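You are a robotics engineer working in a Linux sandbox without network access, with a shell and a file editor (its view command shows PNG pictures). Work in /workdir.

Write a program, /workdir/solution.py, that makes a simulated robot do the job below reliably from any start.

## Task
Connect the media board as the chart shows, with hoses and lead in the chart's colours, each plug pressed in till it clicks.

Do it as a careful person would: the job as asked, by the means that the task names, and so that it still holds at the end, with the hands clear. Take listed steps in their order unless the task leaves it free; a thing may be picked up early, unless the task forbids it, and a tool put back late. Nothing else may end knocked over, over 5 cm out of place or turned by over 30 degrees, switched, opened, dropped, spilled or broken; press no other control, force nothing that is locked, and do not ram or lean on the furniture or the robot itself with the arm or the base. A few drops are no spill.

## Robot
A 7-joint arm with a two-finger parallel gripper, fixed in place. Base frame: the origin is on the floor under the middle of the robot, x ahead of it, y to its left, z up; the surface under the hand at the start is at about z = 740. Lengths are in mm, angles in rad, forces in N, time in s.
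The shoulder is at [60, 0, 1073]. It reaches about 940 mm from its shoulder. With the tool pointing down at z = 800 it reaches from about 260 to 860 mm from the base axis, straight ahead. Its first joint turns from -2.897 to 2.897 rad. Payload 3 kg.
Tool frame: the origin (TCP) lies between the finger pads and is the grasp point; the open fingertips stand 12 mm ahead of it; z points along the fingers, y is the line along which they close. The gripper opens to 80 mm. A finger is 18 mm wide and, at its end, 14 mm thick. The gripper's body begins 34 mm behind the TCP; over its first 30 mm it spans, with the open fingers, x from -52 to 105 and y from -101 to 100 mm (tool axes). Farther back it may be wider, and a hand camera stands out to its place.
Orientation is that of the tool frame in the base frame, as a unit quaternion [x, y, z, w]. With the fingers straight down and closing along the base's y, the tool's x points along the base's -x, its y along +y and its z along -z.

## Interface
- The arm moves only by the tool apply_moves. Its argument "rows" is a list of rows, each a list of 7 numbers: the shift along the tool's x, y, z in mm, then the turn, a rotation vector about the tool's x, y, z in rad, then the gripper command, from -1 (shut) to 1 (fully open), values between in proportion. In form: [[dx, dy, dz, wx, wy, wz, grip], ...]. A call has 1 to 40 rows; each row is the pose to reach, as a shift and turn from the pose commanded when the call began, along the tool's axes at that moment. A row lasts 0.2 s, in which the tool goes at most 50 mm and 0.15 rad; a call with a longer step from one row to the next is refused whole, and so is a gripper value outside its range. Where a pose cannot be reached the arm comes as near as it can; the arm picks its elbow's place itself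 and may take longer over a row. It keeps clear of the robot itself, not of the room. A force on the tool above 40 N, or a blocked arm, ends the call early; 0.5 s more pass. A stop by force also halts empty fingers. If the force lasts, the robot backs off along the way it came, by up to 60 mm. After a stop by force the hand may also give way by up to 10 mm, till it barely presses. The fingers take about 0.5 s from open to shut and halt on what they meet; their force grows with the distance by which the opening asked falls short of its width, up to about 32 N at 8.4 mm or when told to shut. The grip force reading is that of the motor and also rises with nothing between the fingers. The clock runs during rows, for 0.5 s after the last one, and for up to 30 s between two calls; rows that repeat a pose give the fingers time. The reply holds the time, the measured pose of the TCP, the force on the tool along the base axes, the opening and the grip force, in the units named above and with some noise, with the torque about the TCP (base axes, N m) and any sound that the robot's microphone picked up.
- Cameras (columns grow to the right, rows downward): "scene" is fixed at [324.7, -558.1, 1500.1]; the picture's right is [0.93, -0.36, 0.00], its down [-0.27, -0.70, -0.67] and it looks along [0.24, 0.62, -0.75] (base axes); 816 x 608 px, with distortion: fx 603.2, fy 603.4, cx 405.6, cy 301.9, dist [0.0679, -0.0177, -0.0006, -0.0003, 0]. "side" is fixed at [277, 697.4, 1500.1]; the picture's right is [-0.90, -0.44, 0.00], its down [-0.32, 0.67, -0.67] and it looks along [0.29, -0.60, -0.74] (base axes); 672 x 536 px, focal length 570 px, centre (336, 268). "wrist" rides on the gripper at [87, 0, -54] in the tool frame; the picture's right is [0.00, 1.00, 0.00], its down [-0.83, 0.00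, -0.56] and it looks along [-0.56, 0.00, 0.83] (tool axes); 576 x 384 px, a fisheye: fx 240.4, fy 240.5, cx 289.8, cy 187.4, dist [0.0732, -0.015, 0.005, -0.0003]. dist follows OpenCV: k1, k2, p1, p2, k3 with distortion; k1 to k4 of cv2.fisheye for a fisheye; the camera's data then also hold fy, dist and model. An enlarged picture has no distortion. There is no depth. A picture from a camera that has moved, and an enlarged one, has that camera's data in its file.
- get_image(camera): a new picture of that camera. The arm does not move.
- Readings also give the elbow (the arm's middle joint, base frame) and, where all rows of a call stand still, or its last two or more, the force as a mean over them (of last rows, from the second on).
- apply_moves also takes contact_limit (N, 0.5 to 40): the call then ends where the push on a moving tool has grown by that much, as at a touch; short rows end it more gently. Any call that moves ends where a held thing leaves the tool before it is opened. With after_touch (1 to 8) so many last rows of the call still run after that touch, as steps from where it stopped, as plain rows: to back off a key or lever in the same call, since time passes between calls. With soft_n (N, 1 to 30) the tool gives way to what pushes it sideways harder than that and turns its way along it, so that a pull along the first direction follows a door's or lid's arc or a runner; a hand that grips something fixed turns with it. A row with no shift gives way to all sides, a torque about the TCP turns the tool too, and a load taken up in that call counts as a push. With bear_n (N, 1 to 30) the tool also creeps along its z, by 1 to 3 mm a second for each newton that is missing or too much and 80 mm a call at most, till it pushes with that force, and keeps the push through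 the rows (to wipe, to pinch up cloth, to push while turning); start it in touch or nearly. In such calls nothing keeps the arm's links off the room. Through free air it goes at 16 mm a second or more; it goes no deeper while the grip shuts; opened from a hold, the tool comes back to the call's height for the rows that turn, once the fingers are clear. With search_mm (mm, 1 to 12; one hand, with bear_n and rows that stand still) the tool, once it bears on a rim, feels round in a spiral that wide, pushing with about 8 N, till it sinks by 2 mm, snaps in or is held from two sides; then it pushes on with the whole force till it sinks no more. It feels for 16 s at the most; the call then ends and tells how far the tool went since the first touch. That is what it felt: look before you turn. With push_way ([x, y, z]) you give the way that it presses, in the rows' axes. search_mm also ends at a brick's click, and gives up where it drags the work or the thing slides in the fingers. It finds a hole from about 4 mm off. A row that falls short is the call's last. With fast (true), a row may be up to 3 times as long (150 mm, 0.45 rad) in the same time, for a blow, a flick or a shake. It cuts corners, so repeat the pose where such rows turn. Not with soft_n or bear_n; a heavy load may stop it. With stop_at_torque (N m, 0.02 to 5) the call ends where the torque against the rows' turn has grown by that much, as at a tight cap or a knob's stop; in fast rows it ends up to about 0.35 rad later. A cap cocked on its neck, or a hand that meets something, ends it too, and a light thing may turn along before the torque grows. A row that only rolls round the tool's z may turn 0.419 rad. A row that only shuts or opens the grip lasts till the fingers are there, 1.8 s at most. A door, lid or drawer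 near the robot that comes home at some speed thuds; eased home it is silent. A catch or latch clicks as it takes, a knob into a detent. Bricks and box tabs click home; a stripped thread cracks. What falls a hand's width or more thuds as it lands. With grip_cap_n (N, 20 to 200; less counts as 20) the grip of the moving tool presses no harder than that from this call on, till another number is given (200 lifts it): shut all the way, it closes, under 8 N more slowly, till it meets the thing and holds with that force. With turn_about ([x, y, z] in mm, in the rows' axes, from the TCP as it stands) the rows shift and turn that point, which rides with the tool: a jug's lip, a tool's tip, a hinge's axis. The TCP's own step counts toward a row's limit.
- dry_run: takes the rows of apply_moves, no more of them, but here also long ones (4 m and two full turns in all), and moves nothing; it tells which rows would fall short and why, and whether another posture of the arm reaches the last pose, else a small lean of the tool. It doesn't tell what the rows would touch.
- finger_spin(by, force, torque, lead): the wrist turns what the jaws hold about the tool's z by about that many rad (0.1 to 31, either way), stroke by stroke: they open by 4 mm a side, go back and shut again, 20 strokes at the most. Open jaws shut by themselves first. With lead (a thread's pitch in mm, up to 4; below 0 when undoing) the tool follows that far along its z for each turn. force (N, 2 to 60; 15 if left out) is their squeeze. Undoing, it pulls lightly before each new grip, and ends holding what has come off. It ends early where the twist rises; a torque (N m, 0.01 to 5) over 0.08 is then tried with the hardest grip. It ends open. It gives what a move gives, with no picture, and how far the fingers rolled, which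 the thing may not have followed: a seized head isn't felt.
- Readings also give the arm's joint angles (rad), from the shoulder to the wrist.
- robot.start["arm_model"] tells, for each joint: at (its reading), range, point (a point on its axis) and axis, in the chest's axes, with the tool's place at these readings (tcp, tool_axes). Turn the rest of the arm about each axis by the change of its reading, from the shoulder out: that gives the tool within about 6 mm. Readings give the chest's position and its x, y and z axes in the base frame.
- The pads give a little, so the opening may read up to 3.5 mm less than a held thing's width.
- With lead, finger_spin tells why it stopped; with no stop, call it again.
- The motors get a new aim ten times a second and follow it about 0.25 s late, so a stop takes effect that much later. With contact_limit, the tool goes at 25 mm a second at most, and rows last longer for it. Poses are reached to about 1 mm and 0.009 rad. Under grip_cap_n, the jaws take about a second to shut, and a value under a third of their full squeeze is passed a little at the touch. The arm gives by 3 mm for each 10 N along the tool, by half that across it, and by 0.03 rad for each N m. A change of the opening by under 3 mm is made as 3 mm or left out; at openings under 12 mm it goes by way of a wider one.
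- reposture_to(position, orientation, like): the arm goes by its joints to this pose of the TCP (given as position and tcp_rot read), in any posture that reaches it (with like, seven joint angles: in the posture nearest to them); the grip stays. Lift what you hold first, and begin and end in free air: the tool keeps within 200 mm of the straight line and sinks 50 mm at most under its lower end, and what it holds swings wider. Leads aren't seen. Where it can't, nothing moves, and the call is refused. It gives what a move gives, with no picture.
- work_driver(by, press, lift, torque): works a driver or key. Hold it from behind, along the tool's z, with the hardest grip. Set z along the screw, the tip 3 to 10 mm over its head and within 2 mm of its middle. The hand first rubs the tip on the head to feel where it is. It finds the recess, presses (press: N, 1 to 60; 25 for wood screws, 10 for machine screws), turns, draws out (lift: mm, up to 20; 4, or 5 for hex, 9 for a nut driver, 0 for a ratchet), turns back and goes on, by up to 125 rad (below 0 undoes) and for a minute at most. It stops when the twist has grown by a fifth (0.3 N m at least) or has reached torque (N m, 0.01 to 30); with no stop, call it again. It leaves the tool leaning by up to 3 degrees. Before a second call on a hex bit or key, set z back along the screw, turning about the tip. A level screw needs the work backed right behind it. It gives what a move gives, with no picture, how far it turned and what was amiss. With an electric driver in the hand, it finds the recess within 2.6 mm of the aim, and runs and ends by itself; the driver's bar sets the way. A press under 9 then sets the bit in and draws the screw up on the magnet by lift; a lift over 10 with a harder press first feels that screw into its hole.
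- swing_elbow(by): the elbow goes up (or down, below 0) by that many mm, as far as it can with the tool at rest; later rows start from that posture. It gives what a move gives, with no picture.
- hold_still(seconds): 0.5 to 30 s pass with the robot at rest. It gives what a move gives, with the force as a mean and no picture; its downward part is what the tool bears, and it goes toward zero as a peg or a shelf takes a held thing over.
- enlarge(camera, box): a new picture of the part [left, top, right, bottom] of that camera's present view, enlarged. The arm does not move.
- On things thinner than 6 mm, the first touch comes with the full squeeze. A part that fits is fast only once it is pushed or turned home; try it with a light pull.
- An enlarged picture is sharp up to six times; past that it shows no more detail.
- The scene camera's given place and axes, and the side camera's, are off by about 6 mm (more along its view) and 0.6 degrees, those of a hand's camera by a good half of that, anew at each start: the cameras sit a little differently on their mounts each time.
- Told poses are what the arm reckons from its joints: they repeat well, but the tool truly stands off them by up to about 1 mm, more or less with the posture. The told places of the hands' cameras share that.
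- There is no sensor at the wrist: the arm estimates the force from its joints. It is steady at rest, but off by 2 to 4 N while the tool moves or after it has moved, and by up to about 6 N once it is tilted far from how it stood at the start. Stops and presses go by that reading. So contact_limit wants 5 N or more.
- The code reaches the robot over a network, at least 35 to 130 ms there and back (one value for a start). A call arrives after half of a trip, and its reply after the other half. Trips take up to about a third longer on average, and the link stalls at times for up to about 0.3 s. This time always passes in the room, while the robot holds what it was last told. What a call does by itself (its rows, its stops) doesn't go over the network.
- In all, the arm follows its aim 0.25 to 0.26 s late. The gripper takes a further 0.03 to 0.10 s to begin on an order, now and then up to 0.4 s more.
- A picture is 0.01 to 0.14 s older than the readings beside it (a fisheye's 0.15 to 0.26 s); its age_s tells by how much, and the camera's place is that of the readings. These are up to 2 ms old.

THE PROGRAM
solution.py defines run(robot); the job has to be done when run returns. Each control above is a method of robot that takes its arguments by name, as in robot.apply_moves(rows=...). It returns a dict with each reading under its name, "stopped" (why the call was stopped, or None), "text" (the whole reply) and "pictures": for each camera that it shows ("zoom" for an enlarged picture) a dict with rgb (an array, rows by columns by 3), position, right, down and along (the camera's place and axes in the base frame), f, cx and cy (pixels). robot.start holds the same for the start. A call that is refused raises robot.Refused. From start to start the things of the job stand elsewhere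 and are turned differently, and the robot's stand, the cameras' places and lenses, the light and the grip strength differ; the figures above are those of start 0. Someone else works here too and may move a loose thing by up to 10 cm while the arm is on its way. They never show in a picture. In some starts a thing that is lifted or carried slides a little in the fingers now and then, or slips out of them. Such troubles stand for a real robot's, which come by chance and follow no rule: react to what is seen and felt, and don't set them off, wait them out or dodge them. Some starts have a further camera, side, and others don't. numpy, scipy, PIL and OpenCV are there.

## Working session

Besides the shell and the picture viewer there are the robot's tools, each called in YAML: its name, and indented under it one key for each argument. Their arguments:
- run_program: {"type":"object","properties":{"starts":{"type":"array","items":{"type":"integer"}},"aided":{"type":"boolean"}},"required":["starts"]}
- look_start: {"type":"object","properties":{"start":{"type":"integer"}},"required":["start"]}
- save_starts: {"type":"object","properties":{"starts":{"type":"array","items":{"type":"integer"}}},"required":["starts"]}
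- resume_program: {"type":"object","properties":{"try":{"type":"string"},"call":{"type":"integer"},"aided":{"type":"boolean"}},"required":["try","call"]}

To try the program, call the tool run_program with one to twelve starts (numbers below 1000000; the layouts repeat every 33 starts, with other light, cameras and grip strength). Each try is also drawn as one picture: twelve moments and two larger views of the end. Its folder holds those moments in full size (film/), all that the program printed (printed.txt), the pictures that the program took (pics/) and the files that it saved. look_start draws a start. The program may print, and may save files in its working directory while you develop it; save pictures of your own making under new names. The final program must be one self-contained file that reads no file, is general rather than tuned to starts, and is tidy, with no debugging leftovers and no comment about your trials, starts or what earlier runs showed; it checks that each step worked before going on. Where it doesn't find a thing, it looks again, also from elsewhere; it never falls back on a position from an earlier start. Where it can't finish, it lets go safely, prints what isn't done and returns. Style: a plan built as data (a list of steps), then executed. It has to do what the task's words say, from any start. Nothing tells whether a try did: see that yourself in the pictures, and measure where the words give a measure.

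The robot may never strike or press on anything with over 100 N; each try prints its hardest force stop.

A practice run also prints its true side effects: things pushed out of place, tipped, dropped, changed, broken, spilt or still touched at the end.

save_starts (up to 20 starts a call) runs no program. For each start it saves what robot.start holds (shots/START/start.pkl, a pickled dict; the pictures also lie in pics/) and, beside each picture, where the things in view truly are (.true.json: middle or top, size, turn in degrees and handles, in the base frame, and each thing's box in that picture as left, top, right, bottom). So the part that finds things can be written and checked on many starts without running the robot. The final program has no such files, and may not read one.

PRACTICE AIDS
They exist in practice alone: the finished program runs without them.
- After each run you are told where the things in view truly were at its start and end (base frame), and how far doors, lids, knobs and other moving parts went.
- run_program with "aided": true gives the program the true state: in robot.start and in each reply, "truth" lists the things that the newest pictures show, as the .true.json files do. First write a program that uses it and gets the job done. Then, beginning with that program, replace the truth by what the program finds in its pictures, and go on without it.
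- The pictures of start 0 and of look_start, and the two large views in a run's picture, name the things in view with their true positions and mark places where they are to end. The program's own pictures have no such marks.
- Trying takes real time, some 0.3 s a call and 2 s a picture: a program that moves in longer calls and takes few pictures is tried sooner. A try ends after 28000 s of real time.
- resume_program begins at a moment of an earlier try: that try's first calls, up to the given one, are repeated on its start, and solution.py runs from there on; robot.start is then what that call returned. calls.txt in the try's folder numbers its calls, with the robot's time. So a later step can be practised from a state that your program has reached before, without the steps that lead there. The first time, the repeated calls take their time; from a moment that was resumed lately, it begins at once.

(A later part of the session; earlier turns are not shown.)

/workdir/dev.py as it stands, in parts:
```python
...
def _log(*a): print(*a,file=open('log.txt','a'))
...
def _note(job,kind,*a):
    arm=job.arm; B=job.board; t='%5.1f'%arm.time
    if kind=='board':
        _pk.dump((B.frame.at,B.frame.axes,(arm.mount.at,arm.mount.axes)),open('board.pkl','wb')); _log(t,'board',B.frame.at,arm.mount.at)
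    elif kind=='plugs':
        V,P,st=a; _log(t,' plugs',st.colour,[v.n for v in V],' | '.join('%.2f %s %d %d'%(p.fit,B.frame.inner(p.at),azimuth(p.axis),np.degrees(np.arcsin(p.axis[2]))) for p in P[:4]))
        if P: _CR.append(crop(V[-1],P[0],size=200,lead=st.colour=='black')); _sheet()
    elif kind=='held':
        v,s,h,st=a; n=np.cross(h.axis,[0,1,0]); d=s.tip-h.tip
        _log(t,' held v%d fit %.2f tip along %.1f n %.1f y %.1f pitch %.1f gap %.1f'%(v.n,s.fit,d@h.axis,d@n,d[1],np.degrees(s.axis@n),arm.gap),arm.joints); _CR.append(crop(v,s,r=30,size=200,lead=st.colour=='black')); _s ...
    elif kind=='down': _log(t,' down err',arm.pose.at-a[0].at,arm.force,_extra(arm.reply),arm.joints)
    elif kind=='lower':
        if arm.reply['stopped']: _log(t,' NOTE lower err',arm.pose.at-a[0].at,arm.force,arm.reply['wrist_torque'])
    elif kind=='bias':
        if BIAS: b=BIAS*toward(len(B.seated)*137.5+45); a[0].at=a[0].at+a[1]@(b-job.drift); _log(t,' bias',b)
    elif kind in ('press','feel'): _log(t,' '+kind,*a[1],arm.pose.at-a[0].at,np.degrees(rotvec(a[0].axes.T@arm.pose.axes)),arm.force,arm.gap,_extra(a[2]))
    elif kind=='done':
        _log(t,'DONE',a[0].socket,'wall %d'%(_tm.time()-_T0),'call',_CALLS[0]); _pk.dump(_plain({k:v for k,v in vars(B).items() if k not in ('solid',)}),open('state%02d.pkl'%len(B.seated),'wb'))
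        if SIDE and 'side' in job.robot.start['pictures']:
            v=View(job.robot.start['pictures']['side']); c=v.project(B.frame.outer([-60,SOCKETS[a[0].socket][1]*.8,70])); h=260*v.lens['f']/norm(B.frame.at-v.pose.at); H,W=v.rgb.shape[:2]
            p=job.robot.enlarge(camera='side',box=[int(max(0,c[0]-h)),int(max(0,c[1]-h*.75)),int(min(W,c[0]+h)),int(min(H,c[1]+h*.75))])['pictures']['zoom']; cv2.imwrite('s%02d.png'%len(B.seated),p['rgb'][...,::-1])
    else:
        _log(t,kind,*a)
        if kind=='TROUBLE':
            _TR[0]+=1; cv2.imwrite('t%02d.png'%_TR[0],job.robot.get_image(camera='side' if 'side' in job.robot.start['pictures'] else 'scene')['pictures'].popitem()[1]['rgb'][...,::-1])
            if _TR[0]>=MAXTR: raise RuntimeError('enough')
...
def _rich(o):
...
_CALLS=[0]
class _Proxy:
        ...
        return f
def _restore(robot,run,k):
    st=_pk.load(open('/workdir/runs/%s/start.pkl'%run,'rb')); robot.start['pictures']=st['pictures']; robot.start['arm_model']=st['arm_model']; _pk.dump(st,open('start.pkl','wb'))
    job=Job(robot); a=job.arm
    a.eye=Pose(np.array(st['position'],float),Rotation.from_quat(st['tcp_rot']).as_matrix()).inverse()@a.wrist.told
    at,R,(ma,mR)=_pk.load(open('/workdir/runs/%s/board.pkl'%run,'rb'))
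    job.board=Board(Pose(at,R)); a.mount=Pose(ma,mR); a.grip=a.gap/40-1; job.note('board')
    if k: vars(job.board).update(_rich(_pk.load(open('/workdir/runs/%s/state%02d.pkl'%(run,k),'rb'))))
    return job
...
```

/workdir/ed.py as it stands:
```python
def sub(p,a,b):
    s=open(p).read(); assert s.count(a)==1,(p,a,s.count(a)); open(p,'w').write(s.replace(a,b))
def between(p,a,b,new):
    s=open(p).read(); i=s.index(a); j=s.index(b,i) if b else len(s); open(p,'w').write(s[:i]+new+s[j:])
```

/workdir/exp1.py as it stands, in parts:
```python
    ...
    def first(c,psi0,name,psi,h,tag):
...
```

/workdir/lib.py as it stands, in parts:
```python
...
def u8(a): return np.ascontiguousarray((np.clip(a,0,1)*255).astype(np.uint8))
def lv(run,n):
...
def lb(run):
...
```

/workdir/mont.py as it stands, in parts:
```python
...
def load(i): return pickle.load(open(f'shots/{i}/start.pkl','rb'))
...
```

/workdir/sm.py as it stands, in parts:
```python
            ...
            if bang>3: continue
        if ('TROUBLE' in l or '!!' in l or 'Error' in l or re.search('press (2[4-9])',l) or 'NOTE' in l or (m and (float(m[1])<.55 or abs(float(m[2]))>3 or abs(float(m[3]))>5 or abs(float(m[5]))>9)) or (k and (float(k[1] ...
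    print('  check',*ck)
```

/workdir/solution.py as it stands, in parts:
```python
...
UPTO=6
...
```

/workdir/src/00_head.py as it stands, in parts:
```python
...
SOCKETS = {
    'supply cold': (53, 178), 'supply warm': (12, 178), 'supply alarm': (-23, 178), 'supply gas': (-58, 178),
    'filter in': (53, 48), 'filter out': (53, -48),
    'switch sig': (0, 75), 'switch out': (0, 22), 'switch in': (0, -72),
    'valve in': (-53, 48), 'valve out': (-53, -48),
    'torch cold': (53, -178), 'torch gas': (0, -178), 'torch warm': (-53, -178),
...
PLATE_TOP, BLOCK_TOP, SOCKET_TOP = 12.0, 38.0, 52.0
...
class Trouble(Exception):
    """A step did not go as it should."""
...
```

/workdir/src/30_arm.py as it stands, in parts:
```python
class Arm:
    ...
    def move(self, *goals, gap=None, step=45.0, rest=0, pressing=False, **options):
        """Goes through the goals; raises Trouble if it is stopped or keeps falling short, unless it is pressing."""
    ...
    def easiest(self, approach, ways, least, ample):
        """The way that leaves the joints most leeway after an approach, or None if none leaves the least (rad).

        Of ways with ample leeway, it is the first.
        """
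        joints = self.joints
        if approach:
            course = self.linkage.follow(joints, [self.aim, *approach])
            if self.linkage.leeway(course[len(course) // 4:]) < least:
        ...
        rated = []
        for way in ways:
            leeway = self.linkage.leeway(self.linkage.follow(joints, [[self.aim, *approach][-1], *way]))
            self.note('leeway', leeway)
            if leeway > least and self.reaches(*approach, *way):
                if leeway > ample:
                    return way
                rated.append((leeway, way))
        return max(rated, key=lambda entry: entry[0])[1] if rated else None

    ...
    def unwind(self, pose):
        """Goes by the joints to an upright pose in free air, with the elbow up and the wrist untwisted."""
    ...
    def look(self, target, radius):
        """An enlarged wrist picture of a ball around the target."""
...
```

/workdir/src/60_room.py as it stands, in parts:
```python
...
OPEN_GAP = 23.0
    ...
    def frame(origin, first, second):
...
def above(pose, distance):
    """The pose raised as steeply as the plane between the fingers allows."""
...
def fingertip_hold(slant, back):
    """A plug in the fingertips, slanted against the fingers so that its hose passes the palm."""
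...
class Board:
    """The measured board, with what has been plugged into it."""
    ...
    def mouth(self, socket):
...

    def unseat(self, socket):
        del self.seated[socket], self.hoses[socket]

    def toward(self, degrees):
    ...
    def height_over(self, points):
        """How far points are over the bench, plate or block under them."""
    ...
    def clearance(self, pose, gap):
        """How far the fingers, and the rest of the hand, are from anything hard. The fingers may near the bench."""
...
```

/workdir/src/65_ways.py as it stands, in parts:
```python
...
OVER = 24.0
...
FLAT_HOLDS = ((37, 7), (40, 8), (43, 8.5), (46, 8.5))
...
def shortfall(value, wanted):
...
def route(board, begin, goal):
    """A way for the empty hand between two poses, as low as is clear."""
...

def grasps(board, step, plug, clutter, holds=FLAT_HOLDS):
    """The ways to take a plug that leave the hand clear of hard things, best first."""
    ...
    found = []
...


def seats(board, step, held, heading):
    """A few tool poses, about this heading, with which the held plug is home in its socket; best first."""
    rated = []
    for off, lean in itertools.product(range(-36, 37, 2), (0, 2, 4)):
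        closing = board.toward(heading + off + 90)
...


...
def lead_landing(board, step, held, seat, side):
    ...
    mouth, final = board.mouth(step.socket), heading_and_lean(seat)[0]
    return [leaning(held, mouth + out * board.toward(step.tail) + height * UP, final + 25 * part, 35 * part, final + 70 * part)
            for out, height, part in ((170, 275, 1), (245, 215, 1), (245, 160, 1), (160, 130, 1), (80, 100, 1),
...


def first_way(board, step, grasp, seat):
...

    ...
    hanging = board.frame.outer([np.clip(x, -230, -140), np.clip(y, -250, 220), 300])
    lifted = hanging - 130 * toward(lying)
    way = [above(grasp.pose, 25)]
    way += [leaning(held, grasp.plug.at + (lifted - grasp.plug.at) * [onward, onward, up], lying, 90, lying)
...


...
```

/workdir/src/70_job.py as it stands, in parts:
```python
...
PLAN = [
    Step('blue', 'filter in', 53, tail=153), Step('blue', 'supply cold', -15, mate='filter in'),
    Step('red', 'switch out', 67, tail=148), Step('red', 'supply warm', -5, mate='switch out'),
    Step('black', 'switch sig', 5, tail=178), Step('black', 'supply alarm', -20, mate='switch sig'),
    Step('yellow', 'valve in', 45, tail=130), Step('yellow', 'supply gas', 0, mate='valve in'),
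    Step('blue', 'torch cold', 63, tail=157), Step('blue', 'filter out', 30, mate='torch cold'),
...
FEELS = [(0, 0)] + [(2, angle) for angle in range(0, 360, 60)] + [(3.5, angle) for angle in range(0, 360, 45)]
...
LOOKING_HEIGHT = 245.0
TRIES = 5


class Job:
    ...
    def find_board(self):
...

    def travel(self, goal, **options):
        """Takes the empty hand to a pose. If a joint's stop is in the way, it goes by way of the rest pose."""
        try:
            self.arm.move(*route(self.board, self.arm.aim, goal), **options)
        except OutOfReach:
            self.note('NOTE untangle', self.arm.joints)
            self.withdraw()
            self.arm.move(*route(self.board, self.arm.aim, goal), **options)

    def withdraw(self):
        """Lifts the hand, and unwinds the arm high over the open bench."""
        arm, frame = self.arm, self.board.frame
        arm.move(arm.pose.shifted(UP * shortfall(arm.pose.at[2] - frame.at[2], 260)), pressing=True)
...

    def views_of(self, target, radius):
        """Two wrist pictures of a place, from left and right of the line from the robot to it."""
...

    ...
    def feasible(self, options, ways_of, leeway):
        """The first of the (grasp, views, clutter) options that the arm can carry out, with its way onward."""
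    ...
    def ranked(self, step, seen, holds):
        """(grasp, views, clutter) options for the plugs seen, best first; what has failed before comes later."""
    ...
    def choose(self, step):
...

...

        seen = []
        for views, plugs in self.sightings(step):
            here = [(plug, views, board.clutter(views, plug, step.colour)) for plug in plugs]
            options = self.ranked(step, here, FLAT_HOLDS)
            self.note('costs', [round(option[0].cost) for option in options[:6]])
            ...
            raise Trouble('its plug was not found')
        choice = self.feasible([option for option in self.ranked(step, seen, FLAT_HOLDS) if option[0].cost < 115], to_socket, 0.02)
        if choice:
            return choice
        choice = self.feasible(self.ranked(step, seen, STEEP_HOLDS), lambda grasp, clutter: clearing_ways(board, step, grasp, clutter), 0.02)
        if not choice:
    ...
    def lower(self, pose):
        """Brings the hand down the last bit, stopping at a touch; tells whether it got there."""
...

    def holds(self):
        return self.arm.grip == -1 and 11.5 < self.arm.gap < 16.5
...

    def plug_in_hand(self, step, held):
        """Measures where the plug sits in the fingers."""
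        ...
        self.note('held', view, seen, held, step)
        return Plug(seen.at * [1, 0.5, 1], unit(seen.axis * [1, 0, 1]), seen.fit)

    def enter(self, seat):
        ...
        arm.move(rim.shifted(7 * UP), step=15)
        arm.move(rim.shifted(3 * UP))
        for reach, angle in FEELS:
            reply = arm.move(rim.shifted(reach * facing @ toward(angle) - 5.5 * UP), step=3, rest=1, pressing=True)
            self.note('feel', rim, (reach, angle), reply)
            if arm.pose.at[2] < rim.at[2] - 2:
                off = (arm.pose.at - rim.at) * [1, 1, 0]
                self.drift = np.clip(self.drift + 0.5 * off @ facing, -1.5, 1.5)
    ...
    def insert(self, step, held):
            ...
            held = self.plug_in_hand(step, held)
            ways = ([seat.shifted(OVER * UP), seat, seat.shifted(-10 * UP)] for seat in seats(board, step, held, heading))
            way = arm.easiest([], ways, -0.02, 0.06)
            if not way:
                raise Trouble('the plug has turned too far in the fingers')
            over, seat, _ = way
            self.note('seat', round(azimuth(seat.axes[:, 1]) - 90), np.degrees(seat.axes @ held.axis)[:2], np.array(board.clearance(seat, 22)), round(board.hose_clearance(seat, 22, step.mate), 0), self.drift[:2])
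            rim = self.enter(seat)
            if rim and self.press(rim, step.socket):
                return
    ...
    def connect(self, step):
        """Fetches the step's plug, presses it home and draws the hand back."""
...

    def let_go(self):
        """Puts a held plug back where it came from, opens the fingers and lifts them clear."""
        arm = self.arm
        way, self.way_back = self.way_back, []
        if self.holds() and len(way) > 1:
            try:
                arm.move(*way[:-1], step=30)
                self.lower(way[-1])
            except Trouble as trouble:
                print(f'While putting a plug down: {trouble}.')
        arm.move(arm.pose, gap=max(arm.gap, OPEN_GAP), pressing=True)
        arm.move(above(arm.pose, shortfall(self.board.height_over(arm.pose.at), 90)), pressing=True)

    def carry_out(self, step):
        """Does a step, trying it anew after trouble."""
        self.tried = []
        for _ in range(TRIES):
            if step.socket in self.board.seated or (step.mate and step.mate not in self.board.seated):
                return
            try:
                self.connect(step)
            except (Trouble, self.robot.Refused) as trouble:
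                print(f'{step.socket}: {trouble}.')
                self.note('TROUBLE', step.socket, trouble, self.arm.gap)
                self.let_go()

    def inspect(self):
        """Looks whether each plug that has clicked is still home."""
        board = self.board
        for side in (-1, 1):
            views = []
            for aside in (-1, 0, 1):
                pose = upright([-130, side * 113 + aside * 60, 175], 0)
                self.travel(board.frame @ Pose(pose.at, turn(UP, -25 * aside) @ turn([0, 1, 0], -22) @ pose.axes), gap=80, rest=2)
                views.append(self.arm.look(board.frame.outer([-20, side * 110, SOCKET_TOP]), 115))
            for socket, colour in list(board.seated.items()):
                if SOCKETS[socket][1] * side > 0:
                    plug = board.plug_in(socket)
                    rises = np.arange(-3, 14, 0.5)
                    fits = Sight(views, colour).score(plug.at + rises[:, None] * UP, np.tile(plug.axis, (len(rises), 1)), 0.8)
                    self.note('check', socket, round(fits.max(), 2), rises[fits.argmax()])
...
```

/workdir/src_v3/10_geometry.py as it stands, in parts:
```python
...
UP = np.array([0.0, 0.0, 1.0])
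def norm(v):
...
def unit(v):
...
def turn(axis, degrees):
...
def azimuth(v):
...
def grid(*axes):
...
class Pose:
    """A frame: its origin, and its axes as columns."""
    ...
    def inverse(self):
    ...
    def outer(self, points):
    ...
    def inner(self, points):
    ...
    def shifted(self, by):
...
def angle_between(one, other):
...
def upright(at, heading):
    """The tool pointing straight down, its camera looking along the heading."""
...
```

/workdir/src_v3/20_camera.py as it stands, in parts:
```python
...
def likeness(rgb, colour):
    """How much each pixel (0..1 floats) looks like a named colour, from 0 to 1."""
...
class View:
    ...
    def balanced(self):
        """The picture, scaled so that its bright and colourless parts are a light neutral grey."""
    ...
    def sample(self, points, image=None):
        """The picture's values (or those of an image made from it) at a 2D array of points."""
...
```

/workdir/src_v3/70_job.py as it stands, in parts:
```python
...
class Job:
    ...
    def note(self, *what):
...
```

```bash
cd /workdir && python3 - <<'EOF'
from ed import *
p='src/70_job.py'
sub(p,'''        arm.move(rim.shifted(3 * UP))
        for reach, angle in FEELS:
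            reply = arm.move(rim.shifted(reach * facing @ toward(angle) - 5.5 * UP), step=3, rest=1, pressing=True)
''','''        for reach, angle in FEELS:
            aim = rim.shifted(reach * facing @ toward(angle))
            arm.move(aim.shifted(3.5 * UP), step=5)
            reply = arm.move(aim.shifted(-5.5 * UP), step=3, rest=1, pressing=True)
''')
sub(p,'''        choice = self.feasible([option for option in self.ranked(step, seen, FLAT_HOLDS) if option[0].cost < 115], to_socket, 0.02)
        if choice:
            return choice
''','''        options = [option for option in self.ranked(step, seen, holds) if option[0].cost < 115]
        choice = self.feasible(options, to_socket, 0.03) or self.feasible(options, to_socket, -0.25)
        if choice:
            return choice
''')
sub(p,"options = self.ranked(step, here, FLAT_HOLDS)","options = self.ranked(step, here, holds)")
sub(p,'''        seen = []
        for views''','''        holds = [hold for hold in FLAT_HOLDS if seats(board, step, fingertip_hold(*hold), step.heading)]
        seen = []
        for views''')
sub(p,'''            ways = ([seat.shifted(OVER * UP), seat, seat.shifted(-10 * UP)] for seat in seats(board, step, held, heading))
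            way = arm.easiest([], ways, -0.02, 0.06)
''','''            ways = ([seat.shifted(OVER * UP), seat, seat.shifted(-10 * UP)]
                    for seat in seats(board, step, held, heading, spread=90, leans=(0, 2, 4)))
            way = arm.easiest([], ways, -0.1, 0.04)
''')
sub(p,'''            over, seat, _ = way
''','''            over, seat, _ = way
            if angle_between(arm.aim, over) > 20:
                arm.move(arm.aim.shifted(35 * UP), over.shifted(35 * UP), over, step=20)
''')
p='src/65_ways.py'
sub(p,'def seats(board, step, held, heading):','def seats(board, step, held, heading, spread=36, leans=(0,)):')
sub(p,'itertools.product(range(-36, 37, 2), (0, 2, 4))','itertools.product(range(-spread, spread + 1, 2), leans)')
sub(p,"def grasps(board, step, plug, clutter, holds=FLAT_HOLDS):","def grasps(board, step, plug, clutter, holds=FLAT_HOLDS):")
EOF
./b.sh UPTO=6 BIAS=2.5 SIDE=False
```

```text
(no output)
```

run_program:
  starts: [24,19]
  aided: true

```text
start 24: the program ran to its end; ended at 346 s after 255 calls; force stops 0; side effects: none; picture: runs/027_start24/film.png
truly, at the start (base frame, mm): blue hose middle [499.0, -9.0, 744.0]; blue hose plug middle [497.0, 141.0, 747.0], turned 180.0 degrees; blue hose plug middle [500.0, -158.0, 747.0], turned 179.0 degrees; blue hose middle [624.0, 363.0, 744.0]; blue hose plug middle [644.0, 511.0, 747.0], turned 172.0 degrees; blue hose plug middle [605.0, 215.0, 747.0], turned 171.0 degrees; red hose middle [483.0, 366.0, 744.0]; red hose plug middle [480.0, 515.0, 747.0], turned -177.0 degrees; red hose plug middle [485.0, 216.0, 747.0], turned -178.0 degrees; red hose middle [593.0, -3.0, 744.0]; red hose plug middle [594.0, 146.0, 747.0], turned -178.0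 degrees; red hose plug middle [592.0, -153.0, 747.0], turned -179.0 degrees; yellow hose middle [544.0, 364.0, 744.0]; yellow hose plug middle [548.0, 514.0, 747.0], turned 179.0 degrees; yellow hose plug middle [540.0, 215.0, 747.0], turned 178.0 degrees; yellow hose middle [543.0, -31.0, 744.0]
truly, at the end (base frame, mm): blue hose middle [799.0, 307.0, 879.0]; blue hose plug middle [798.0, 238.0, 803.0], turned 54.0 degrees; blue hose plug middle [798.0, 369.0, 803.0], turned -150.0 degrees; blue hose middle [623.0, 363.0, 744.0]; blue hose plug middle [644.0, 511.0, 747.0], turned 165.0 degrees; blue hose plug middle [605.0, 215.0, 747.0], turned 166.0 degrees; red hose middle [753.0, 293.0, 875.0]; red hose plug middle [745.0, 213.0, 803.0], turned 66.0 degrees; red hose plug middle [757.0, 368.0, 803.0], turned -139.0 degrees; red hose middle [591.0, -3.0, 744.0]; red hose plug middle [594.0, 147.0, 747.0], turned 169.0 degrees; red hose plug middle [592.0, -152.0, 747.0], turned 174.0 degrees; yellow hose middle [551.0, 364.0, 744.0]; yellow hose plug middle [548.0, 513.0, 747.0], turned 178.0 degrees; yellow hose plug middle [540.0, 215.0, 747.0], turned 167.0 degrees; yellow hose middle [543.0, -31.0, 744.0]

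start 19: the program ran to its end; ended at 333 s after 236 calls; force stops 0; side effects: none; picture: runs/027_start19/film.png
truly, at the start (base frame, mm): blue hose middle [389.0, -99.0, 744.0]; blue hose plug middle [380.0, 51.0, 747.0], turned -177.0 degrees; blue hose plug middle [399.0, -248.0, 747.0], turned -178.0 degrees; blue hose middle [539.0, 360.0, 744.0]; blue hose plug middle [591.0, 501.0, 747.0], turned 159.0 degrees; blue hose plug middle [488.0, 220.0, 747.0], turned 158.0 degrees; red hose middle [394.0, 354.0, 744.0]; red hose plug middle [391.0, 503.0, 747.0], turned -176.0 degrees; red hose plug middle [398.0, 204.0, 747.0], turned -177.0 degrees; red hose middle [489.0, -30.0, 744.0]; red hose plug middle [496.0, 119.0, 747.0], turned 179.0 degrees; red hose plug middle [482.0, -180.0, 747.0], turned 178.0 degrees; yellow hose middle [447.0, 360.0, 744.0]; yellow hose plug middle [447.0, 509.0, 747.0], turned -179.0 degrees; yellow hose plug middle [448.0, 210.0, 747.0], turned -180.0 degrees; yellow hose middle [425.0, -72.0, 744.0]
truly, at the end (base frame, mm): blue hose middle [389.0, -99.0, 744.0]; blue hose plug middle [380.0, 51.0, 747.0], turned -177.0 degrees; blue hose plug middle [399.0, -248.0, 747.0], turned -178.0 degrees; blue hose middle [699.0, 257.0, 879.0]; blue hose plug middle [698.0, 188.0, 803.0], turned 53.0 degrees; blue hose plug middle [698.0, 318.0, 803.0], turned -141.0 degrees; red hose middle [673.0, 237.0, 862.0]; red hose plug middle [645.0, 162.0, 803.0], turned 64.0 degrees; red hose plug middle [657.0, 318.0, 803.0], turned -141.0 degrees; red hose middle [489.0, -30.0, 744.0]; red hose plug middle [496.0, 119.0, 747.0], turned 177.0 degrees; red hose plug middle [482.0, -180.0, 747.0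], turned 177.0 degrees; yellow hose middle [455.0, 360.0, 744.0]; yellow hose plug middle [447.0, 509.0, 747.0], turned -179.0 degrees; yellow hose plug middle [455.0, 211.0, 747.0], turned 173.0 degrees; yellow hose middle [425.0, -72.0, 744.0]
```

```bash
cd /workdir && cat > fl.py <<'EOF'
import sys,re
for run in sys.argv[1:]:
    print('==',run); acc=''
    for l in open(f'/workdir/runs/{run}/log.txt'):
        l=l.rstrip()
        m=re.search(r' (feel|press) (.*?) \[(.*?)\] \[.*?\] \[(.*?)\]',l)
        if m: acc+=' %s(%s)z%s%s'%(m[1][0],m[2],m[3].split()[2],'!' if 'snap' in l else ''); continue
        if l.startswith('      leeway'): acc+=' L'+l.split()[1]; continue
        if acc: print('     ',acc[:260]); acc=''
        if re.search(r'plugs \w+ \[\d+, \d+, \d+\]| check | costs \[\]|^  *File|^$',l): continue
        if ' plugs ' in l: l=' | '.join(x for i,x in enumerate(l.split(' | ')) if i==0 or float(x[:4])>.5)
        print(re.sub(r'(?<=\S)  +',' ',l)[:170])
EOF
python3 fl.py 027_start24 027_start19 | grep -v "down err\|near \|costs"
```

```text
== 027_start24
 22.0 board [745. 192.2 740.2] [ 0.7 -0.2 0.6]
 28.3 plugs blue [7, 8] 0.67 [-101.3 319.5 6.5] 81 -2
 33.0 plugs blue [9, 10] 0.72 [-247.2 -52.1 6.4] 90 2 | 0.67 [-139.3 25.6 6.1] -98 0
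       L0.56
 60.0 held v12 fit 0.68 tip along 0.8 n -1.0 y 1.5 pitch -3.0 gap 13.8 [-0.2 0.9 0.6 1.6 0.3 0.2 -1.1]
       L0.66
 60.0 seat 53 [-0. 0.] [6.5 2.4] inf [0. 0.]
 60.0 bias [1.8 1.8 0. ]
       f(0 0)z1. f(2 0)z0.8 f(2 60)z1. f(2 120)z0.7 f(2 180)z0.9 f(2 240)z-2.9 p(18 0 0)z-8.2 p(22 0 0)z-12.1!
 82.3 DONE filter in wall 125 call 58
 86.9 plugs blue [13, 14] 0.65 [-93.6 190.7 19.4] 140 -48
       L0.65
 98.1 held v16 fit 0.65 tip along 4.2 n -6.7 y 1.9 pitch -7.7 gap 14.1 [ 0.7 1. -0.3 1.3 -0.5 0.5 1.3]
       L0.59
 98.1 seat -15 [-0. 0.] [8.2 1.5] inf [-0.8 -1.5]
 98.1 bias [-2.5 -0.1 0. ]
       f(0 0)z-1. f(2 0)z-1.1 f(2 60)z-1. f(2 120)z-1.2 f(2 180)z-1.1 f(2 240)z-1.1 f(2 300)z-1.1 f(3.5 0)z-3.3 p(18 0 0)z-9.7 p(22 0 0)z-14.2!
126.6 DONE supply cold wall 184 call 94
131.8 plugs red [17, 18] 0.70 [-265.1 324.2 5.7] 90 0
       L0.66
158.2 held v20 fit 0.60 tip along -0.6 n -0.7 y 2.0 pitch -0.3 gap 14.1 [-0.4 0.9 0.8 1.8 0.2 0.3 -1.4]
       L0.73
158.2 seat 67 [0. 0.] [ 5.9 10.9] 41.0 [ 1.3 -1.5]
158.2 bias [ 1.9 -1.6 0. ]
       f(0 0)z0.8 f(2 0)z0.8 f(2 60)z0.8 f(2 120)z0.8 f(2 180)z-2.8 p(18 0 0)z-12.1!
177.1 DONE switch out wall 245 call 125
183.8 plugs red [21, 22] 0.71 [-165. 140.9 19.5] 145 -48
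       L0.71
194.9 held v24 fit 0.61 tip along 1.8 n -8.3 y 1.5 pitch -14.0 gap 13.8 [ 1. 1. -0.5 1.6 -0.1 0.2 0.9]
       L0.49
194.9 seat -5 [0. 0.] [ 6.7 16.8] 36.0 [-0.2 -1.5]
194.9 bias [-0.3 2.5 0. ]
       f(0 0)z-2.1 p(18 0 0)z-2.3
203.8 held v25 fit 0.62 tip along -1.2 n 4.4 y 0.5 pitch 5.1 gap 13.8 [ 1.2 1.2 -0.9 1.6 -0. -0. 1.1]
       L0.58
203.8 seat -5 [-0. 0.] [ 6.2 22. ] 38.0 [-0.5 -1.2]
203.8 bias [-0.3 2.5 0. ]
       f(0 0)z-1.2 f(2 0)z-1.1 f(2 60)z-1.1 f(2 120)z-1.2 f(2 180)z-1.3 f(2 240)z-1.3 f(2 300)z-1.3 f(3.5 0)z-1.4 f(3.5 45)z-1. f(3.5 90)z-1.2 f(3.5 135)z-1.3 f(3.5 180)z-1.3 f(3.5 225)z-1.2 f(3.5 270)z-1.4 f(3.5 315)z-3. p(18 0 0)z-10. p(22 0 0)z-14.2!
248.0 DONE supply warm wall 335 call 184
253.2 plugs black [26, 27]
259.7 plugs black [28, 29] 0.73 [-117.8 -76.8 6.2] 91 2
       L0.12 L-0.07 L0.11 L0.01 L0.16
288.5 held v31 fit 0.65 tip along -0.6 n 1.6 y 1.2 pitch 1.9 gap 14.1 [ 0.3 0.8 0. 1.9 -0.5 -0.4 0.3]
       L0.20
288.5 seat 29 [-0. -0.] [1.5 8.4] -5.0 [ 0.9 -1.5]
288.5 bias [-1.4 -2. 0. ]
       f(0 0)z0.6 f(2 0)z-2.7 p(18 0 0)z-8.2 p(22 0 0)z-12.3!
300.8 DONE switch sig wall 411 call 216
308.1 plugs black [32, 33] 0.75 [-190.9 169.8 14.3] 168 -25
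       L0.47
319.6 held v35 fit 0.64 tip along -1.6 n -4.4 y 1.1 pitch -4.6 gap 14.1 [ 0.9 0.8 -0.4 1.6 -0.7 0.4 1.6]
       L0.36
319.6 seat -20 [0. 0.] [ 3.3 22. ] 29.0 [ 1.5 -0.9]
319.6 bias [2.4 0.5 0. ]
       f(0 0)z-3.2 p(18 0 0)z-7.5 p(22 0 0)z-8.3 p(23 -2 0)z-10.4 p(23 2 0)z-10.3 p(24 0 1.5)z-12.6 p(24 0 -1.5)z-14.2!
333.6 DONE supply alarm wall 463 call 243
== 027_start19
 22.4 board [645.9 140.2 740.4] [-1.2 -4.5 7.6]
 28.7 plugs blue [7, 8] 0.62 [-54.1 360.5 6.6] 69 -1
       L0.18 L0.17 L0.18
 57.4 held v10 fit 0.65 tip along -0.0 n 0.2 y 0.4 pitch -0.0 gap 13.9 [-0.9 1.3 1.1 1.9 -1.5 0.4 0. ]
       L0.35
 57.4 seat 53 [-0. 0.] [6.5 5.5] inf [0. 0.]
 57.4 bias [1.8 1.8 0. ]
       f(0 0)z-3.5 p(18 0 0)z-8.9 p(22 0 0)z-13.1!
 67.6 DONE filter in wall 100 call 46
 76.0 plugs blue [11, 12] 0.68 [-108.3 174.3 18.5] 150 -44
       L0.55
 87.8 held v14 fit 0.64 tip along 1.6 n -1.4 y 0.2 pitch -7.8 gap 14.3 [ 1. 0.8 -0.6 1.9 -0.5 0.2 1.4]
       L0.46
 87.8 seat -15 [-1.9 0.5] [7.2 1.8] inf [-0.4 -0.3]
 87.8 bias [-2.5 -0.1 0. ]
       f(0 0)z-0.3 f(2 0)z-3.5 p(18 0 0)z-9.4 p(22 0 0)z-13.5!
100.9 DONE supply cold wall 141 call 71
106.2 plugs red [15, 16] 0.71 [-254.1 362.6 6.4] 91 -1
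       L0.60
133.6 held v18 fit 0.64 tip along -0.5 n 1.4 y 0.6 pitch 1.1 gap 13.9 [ 0.7 0.5 -0.5 2.1 1.6 0.8 -2.2]
       L0.97
133.6 seat 67 [ 0. -0.] [ 7.4 14.1] 43.0 [ 0.6 -0.2]
133.6 bias [ 1.9 -1.6 0. ]
       f(0 0)z-0.9 f(2 0)z-0.5 f(2 60)z-0.4 f(2 120)z-3.6 p(18 0 0)z-13.3!
150.0 DONE switch out wall 199 call 100
154.9 plugs red [19, 20] 0.72 [-171. 135.8 19.7] 146 -47
       L0.52
165.6 held v22 fit 0.59 tip along 2.0 n -1.0 y 0.0 pitch -5.4 gap 13.9 [ 1.3 0.8 -0.7 2.1 0.4 -0. 0.6]
       L0.42
165.6 seat -5 [ 0. -0.] [ 7.3 22. ] 38.0 [-0.2 0.9]
165.6 bias [-0.3 2.5 0. ]
       f(0 0)z-0. f(2 0)z-0. f(2 60)z-0. f(2 120)z-0. f(2 180)z-0.2 f(2 240)z-0.1 f(2 300)z-3.4 p(18 0 0)z-13.!
189.1 DONE supply warm wall 243 call 133
199.3 plugs black [23, 24]
204.0 plugs black [25, 26] 0.71 [-107. -90.3 6.6] 90 0 | 0.51 [-115.7 -99.9 18.3] -30 -40
211.6 plugs black [27, 28] 0.69 [-107.1 -386.2 5.8] -91 0
       L-0.09 L-0.11 L0.00 L-0.13 L0.14
236.7 held v30 fit 0.65 tip along -1.7 n -2.2 y -1.2 pitch -4.2 gap 13.9 [ 0.6 0.7 -0.5 2.2 -0.8 -0.6 0.7]
       L-0.16 L-0.08
      dry 3 would fall short: row 2, 3 (row 2: joint 6 at its end (1 is at the shoulder); short by 16.0 mm and 0.0 rad; another posture of the arm reaches the last pose)
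       L0.02 L0.03 L0.04 L0.04
241.1 seat -41 [0. 0.] [5. 1.6] -15.0 [ 0.4 -0. ]
241.1 bias [-1.4 -2. 0. ]
       f(0 0)z-0.2 f(2 0)z-0.3 f(2 60)z-0.2 f(2 120)z-2.5 p(18 0 0)z-9.2 p(22 0 0)z-13.2!
   !! 257.4 apply_moves None ["out of reach, approached as far as the arm can: row 1 (row 1: the arm can't take that pose from this posture; short by 0.0 mm and 0.052 rad
258.8 DONE switch sig wall 345 call 178
272.8 plugs black [31, 32] 0.75 [-126.8 182.6 14.4] 163 -27
       L0.32
284.3 held v34 fit 0.68 tip along 0.6 n 0.5 y -0.7 pitch 2.2 gap 13.9 [ 1.4 0.8 -0.9 2.1 -0.6 0.1 1.7]
       L0.36
284.3 seat -20 [-0. 0.] [ 7.4 22. ] 28.0 [-0.1 1. ]
284.3 bias [2.4 0.5 0. ]
       f(0 0)z-0.1 f(2 0)z0.1 f(2 60)z0. f(2 120)z-4.1 p(18 0 0)z-7. p(22 0 0)z-7.8
301.3 held v35 fit 0.72 tip along -0.3 n -2.0 y -0.8 pitch -4.8 gap 13.9 [ 1.4 0.8 -0.8 2.1 -0.5 0.2 1.7]
       L0.28
301.3 seat -20 [0. 0.] [ 6.6 22. ] 28.0 [-0.9 1.4]
301.3 bias [2.4 0.5 0. ]
       f(0 0)z-0.1 f(2 0)z0. f(2 60)z0.2 f(2 120)z0. f(2 180)z-3.9 p(18 0 0)z-12.9!
320.2 DONE supply alarm wall 423 call 224
```

```bash
cd /workdir && cat > t21.py <<'EOF'
from lib import *
import os
for run in sys.argv[1:]:
    n=len(glob.glob(f'runs/{run}/v*.pkl')); B=Board(lb(run)); k=len(glob.glob(f'runs/{run}/state*.pkl')); seated={s.socket for s in PLAN[:k]}
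    out={True:[],False:[]}
    for side,V in ((-1,[lv(run,i) for i in range(n-6,n-3)]),(1,[lv(run,i) for i in range(n-3,n)])):
        bal=[v.balanced() for v in V]
        for st in PLAN:
            if SOCKETS[st.socket][1]*side>0:
                m=B.mouth(st.socket); r=[]
                for v,b in zip(V,bal):
                    f=unit((v.pose.at-m)*[1,1,0]); a=np.cross(f,UP)
                    P=m+grid([6.5],np.linspace(-3.5,3.5,5),np.linspace(2.5,8,5))[0]@np.array([f,a,UP])
                    r.append(likeness(v.sample(P,b),st.colour).mean())
                out[st.socket in seated].append(st.socket[:2]+st.socket.split()[1][:2]+':'+''.join('%d'%min(9,x*10) for x in r))
    print(run,'IN',*out[True],'\n     EMPTY',*out[False])
ims=[cv2.resize(u8(lv(run,i).rgb),(420,420)) for i in range(n-6,n)]
cv2.imwrite('tmp/a.png',np.vstack([np.hstack(ims[:3]),np.hstack(ims[3:])])[...,::-1])
EOF
python3 t21.py 027_start24 027_start19 025_start2 025_start6 025_start11 025_start23 025_start24
```

```text
027_start24 IN fiin:995 suco:962 swou:999 suwa:962 swsi:999 sual:999 
     EMPTY toco:000 fiou:000 swin:000 toga:000 towa:000 vaou:000 vain:000 suga:000
027_start19 IN fiin:995 suco:962 swou:999 suwa:982 swsi:999 sual:999 
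     EMPTY toco:000 fiou:000 swin:000 toga:000 towa:000 vaou:000 vain:000 suga:000
025_start2 IN toco:799 fiou:799 swin:999 toga:999 towa:999 vaou:999 fiin:995 suco:962 swou:969 suwa:972 swsi:999 sual:972 vain:999 suga:999 
     EMPTY
025_start6 IN toco:599 fiou:699 swin:999 toga:999 towa:999 vaou:999 fiin:995 suco:962 swou:949 suwa:962 swsi:999 sual:985 vain:999 suga:999 
     EMPTY
025_start11 IN toco:799 fiou:899 swin:999 toga:999 towa:999 vaou:999 fiin:994 suco:962 swou:969 suwa:980 swsi:999 sual:983 vain:999 suga:999 
     EMPTY
025_start23 IN toco:999 fiou:899 swin:999 toga:999 towa:999 vaou:999 fiin:993 suco:980 swou:999 suwa:980 swsi:999 sual:991 vain:999 suga:999 
     EMPTY
025_start24 IN toco:699 fiou:599 swin:999 toga:556 towa:989 vaou:999 fiin:994 suco:982 swou:969 suwa:981 swsi:999 sual:993 vain:999 suga:999 
     EMPTY
```

View /workdir/tmp/a.png

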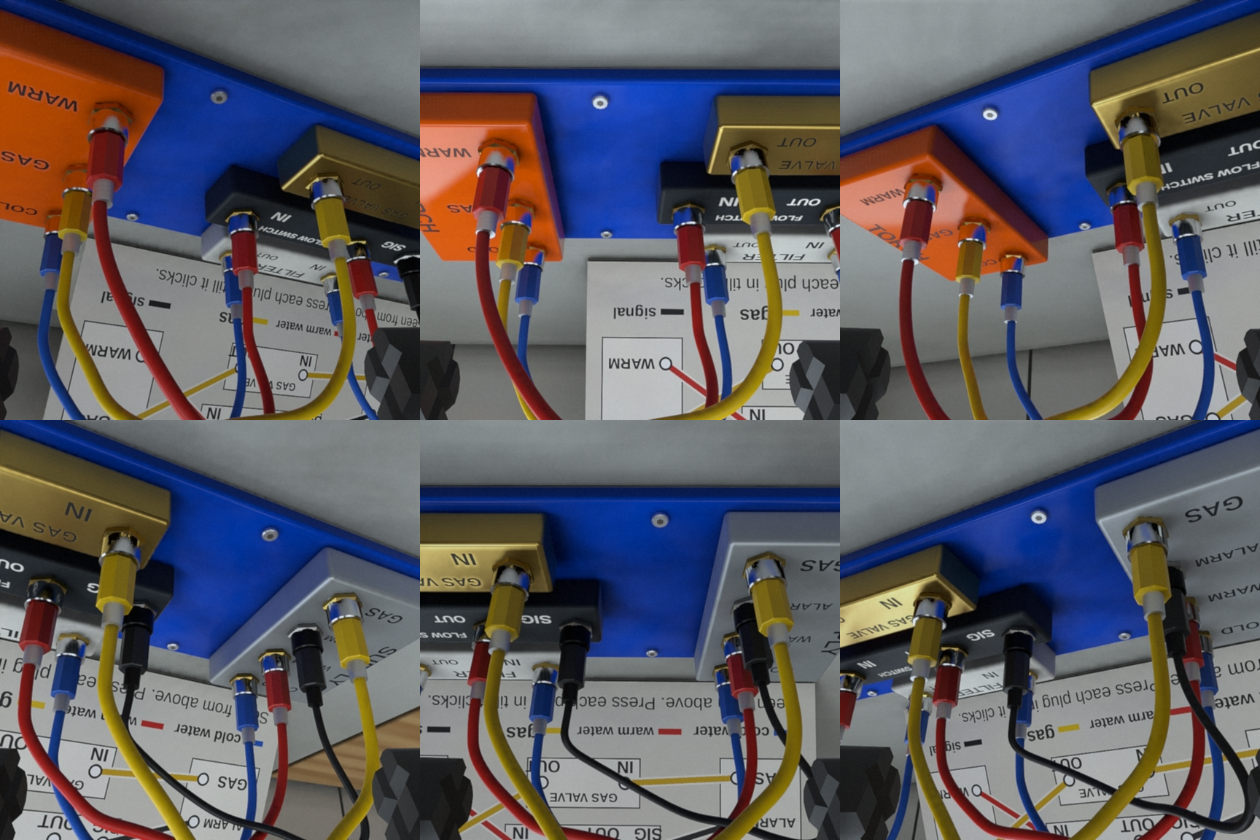

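```bash
cd /workdir && python3 - <<'EOF'
from ed import *
p='src/65_ways.py'
sub(p,"final + 25 * part, 35 * part, final + 70 * part)","final + 45 * part, 20 * part, final + 45 * part)")
sub(p,'''    lifted = hanging - 130 * toward(lying)
''','''    hanging[:2] *= min(1, 680 / norm(hanging[:2]))
    lifted = hanging - 130 * toward(lying)
''')
p='src/30_arm.py'
sub(p,'''        for way in ways:
            leeway =''','''        for rank, way in enumerate(ways):
            leeway =''')
sub(p,"rated.append((leeway, way))","rated.append((leeway - 0.02 * rank, way))")
sub(p,'''                if leeway > ample:
                    return way
                rated.append((leeway - 0.02 * rank, way))
''','''                rated.append((min(leeway, ample) - 0.015 * rank, way))
                if leeway > ample:
                    break
''')
sub(p,'''        """The way that leaves the joints most leeway after an approach, or None if none leaves the least (rad).

        Of ways with ample leeway, it is the first.
        """''','''        """Picks one of the ways that may follow an approach, or None if none leaves the joints the least leeway.

        Earlier ways are preferred, and so is more leeway up to what is ample (rad).
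        """''')
sub('src/60_room.py','''    def unseat(self''','''    def looks_seated(self, socket, views):
        """Whether some view shows the plug's colour right down at the socket's rim."""
        shares = []
        for view in views:
            front = unit((view.pose.at - self.mouth(socket)) * [1, 1, 0])
            patch = grid([6.5], np.linspace(-3.5, 3.5, 5), np.linspace(2, 7, 5))[0] @ [front, np.cross(front, UP), UP]
            shares.append(likeness(view.sample(self.mouth(socket) + patch, view.balanced()), self.seated[socket]).mean())
        return max(shares) > 0.3

    def unseat(self''')
p='src/70_job.py'
sub(p,"seen.at * [1, 0.5, 1]","seen.at * [1, 0.7, 1]")
between(p,'    def holds(','    def plug_in_hand','''    def holds(self, least=11.5):
        """Whether the fingers are shut on a plug's body, or on anything that is at least so thick."""
        return self.arm.grip == -1 and least < self.arm.gap < 16.5

    def carry(self, way):
        """Moves the held plug along a way, and keeps the way back."""
        arm = self.arm
        try:
            self.note('carry', way)
            arm.move(*way, step=30, rest=2)
        finally:
            got = np.argmin([norm(pose.at - arm.pose.at) + 2 * angle_between(pose, arm.pose) for pose in way])
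            self.way_back = way[got::-1] + self.way_back
            if not self.holds():
                raise Trouble('the plug slipped out of the fingers')

''')
between(p,'    def let_go(',None,'''    def let_go(self):
        """Puts a held plug back where it came from, or else as low as it can; opens the fingers and lifts them."""
        arm, board = self.arm, self.board
        way, self.way_back = self.way_back, []
        if self.holds(least=2) and len(way) > 1:
            try:
                arm.move(*way[:-1], step=30)
                self.lower(way[-1])
            except Trouble:
                self.note('NOTE way back failed')
                low = arm.pose
                while min(board.clearance(low.shifted(-10 * UP), OPEN_GAP)) > 8:
                    low = low.shifted(-10 * UP)
                arm.move(low, step=10, contact_limit=10, pressing=True)
        arm.move(arm.pose, gap=max(arm.gap, OPEN_GAP), pressing=True)
        arm.move(above(arm.pose, shortfall(board.height_over(arm.pose.at), 90)), pressing=True)

    def carry_out(self, step):
        """Does a step, trying it anew after trouble."""
        self.tried = []
        for _ in range(TRIES):
            if step.socket in self.board.seated or (step.mate and step.mate not in self.board.seated):
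                return
            try:
                self.connect(step)
            except (Trouble, self.robot.Refused) as trouble:
                print(f'{step.socket}: {trouble}.')
                self.note('TROUBLE', step.socket, trouble, self.arm.gap)
                self.let_go()

    def inspect(self):
        """Looks from the front whether each plug that has clicked is still home."""
        board = self.board
        for side in (-1, 1):
            views = []
            for aside in (-1, 0, 1):
                pose = upright([-130, side * 113 + aside * 60, 175], 0)
                pose = Pose(pose.at, turn(UP, -25 * aside) @ turn([0, 1, 0], -22) @ pose.axes)
                self.travel(board.frame @ pose, gap=80, rest=2)
                views.append(self.arm.look(board.frame.outer([-20, side * 110, SOCKET_TOP]), 115))
            for socket in list(board.seated):
                if SOCKETS[socket][1] * side > 0 and not board.looks_seated(socket, views):
                    print(f'{socket}: the plug is no longer home.')
                    self.note('NOTE not home', socket)
                    board.unseat(socket)

    def remaining_steps(self):
        """The steps still to do. A first plug whose other end is seated is handled as a second one."""
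        seated = self.board.seated if self.board else {}
        mates = {step.mate: step.socket for step in PLAN if step.socket in seated}
        return [replace(step, mate=mates.get(step.socket, step.mate)) for step in PLAN if step.socket not in seated]


def run(robot):
    job = Job(robot)
    try:
        job.find_board()
        job.note('board')
        for _ in range(ROUNDS):
            if job.remaining_steps():
                for step in job.remaining_steps():
                    job.carry_out(step)
                job.inspect()
        job.travel(job.rest_pose())
    except (Trouble, robot.Refused) as trouble:
        print(f'Stopped early: {trouble}.')
    missing = [step.socket for step in job.remaining_steps()]
    print('Not connected: ' + ', '.join(missing) + '.' if missing else 'All plugs have clicked and are home.')
''')
sub(p,"TRIES = 5\n","TRIES, ROUNDS = 5, 3\n")
between(p,'    def withdraw(','    def views_of','''    def rest_pose(self):
        """The hand upright, high over the open bench."""
        place = self.board.frame.outer([-200, 0, 340])
        return upright(place, azimuth(place))

''')
between(p,'    def travel(','    def rest_pose','''    def travel(self, goal, **options):
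        """Takes the empty hand to a pose. If a joint's stop is in the way, the arm is lifted and unwound first."""
        arm, board = self.arm, self.board
        try:
            arm.move(*route(board, arm.aim, goal), **options)
        except OutOfReach:
            self.note('NOTE untangle', arm.joints)
            arm.move(arm.pose.shifted(UP * shortfall(arm.pose.at[2] - board.frame.at[2], 260)), pressing=True)
            arm.unwind(self.rest_pose())
            arm.move(*route(board, arm.aim, goal), **options)

''')
between('dev.py','def _restore',None,'''def _restore(job):
    run,k=RESUME[:2]; a=job.arm; st=job.robot.st
    a.eye=Pose(np.array(st['position'],float),Rotation.from_quat(st['tcp_rot']).as_matrix()).inverse()@a.wrist.told
    at,R,(ma,mR)=_pk.load(open('/workdir/runs/%s/board.pkl'%run,'rb'))
    job.board=Board(Pose(at,R)); a.mount=Pose(ma,mR); a.grip=a.gap/40-1
    if k: vars(job.board).update(_rich(_pk.load(open('/workdir/runs/%s/state%02d.pkl'%(run,k),'rb'))))
_run=run; RESUME=None; UPTO=14; DROPS={}
def run(robot):
    import traceback
    robot=_Proxy(robot); del PLAN[UPTO:]
    try:
        if RESUME:
            st=robot.__dict__['st']=_pk.load(open('/workdir/runs/%s/start.pkl'%RESUME[0],'rb')); robot.start['pictures']=st['pictures']; robot.start['arm_model']=st['arm_model']; _pk.dump(st,open('start.pkl','wb'))
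            Job.find_board=_restore; _CALLS[0]=RESUME[2]
        else: _pk.dump(robot.start,open('start.pkl','wb'))
        _run(robot)
    except Exception: _log(traceback.format_exc()[-700:])
''')
sub('dev.py',"    elif kind=='bias':","""    elif kind=='carry':
        part=DROPS.pop(len(B.seated),None)
        if part:
            way=a[0]; k=max(1,int(part*len(way))); arm.move(*way[:k],step=30); arm.move(arm.aim,gap=30,rest=2,pressing=True); arm.move(arm.aim,gap=0,pressing=True); _log(t,'NOTE test drop',k,len(way),B.frame.inner(arm.pose.at)); raise Trouble('test')
    elif kind=='bias':""")
EOF
./b.sh MAXTR=8; sed -i "s/    print('  check',\*ck)//; s/re.search('press (2\[4-9\])',l)/re.search('press (2[5-9])|feel 2 (0|180)|feel 3.5 0',l)/" sm.py
```

```text
(no output)
```

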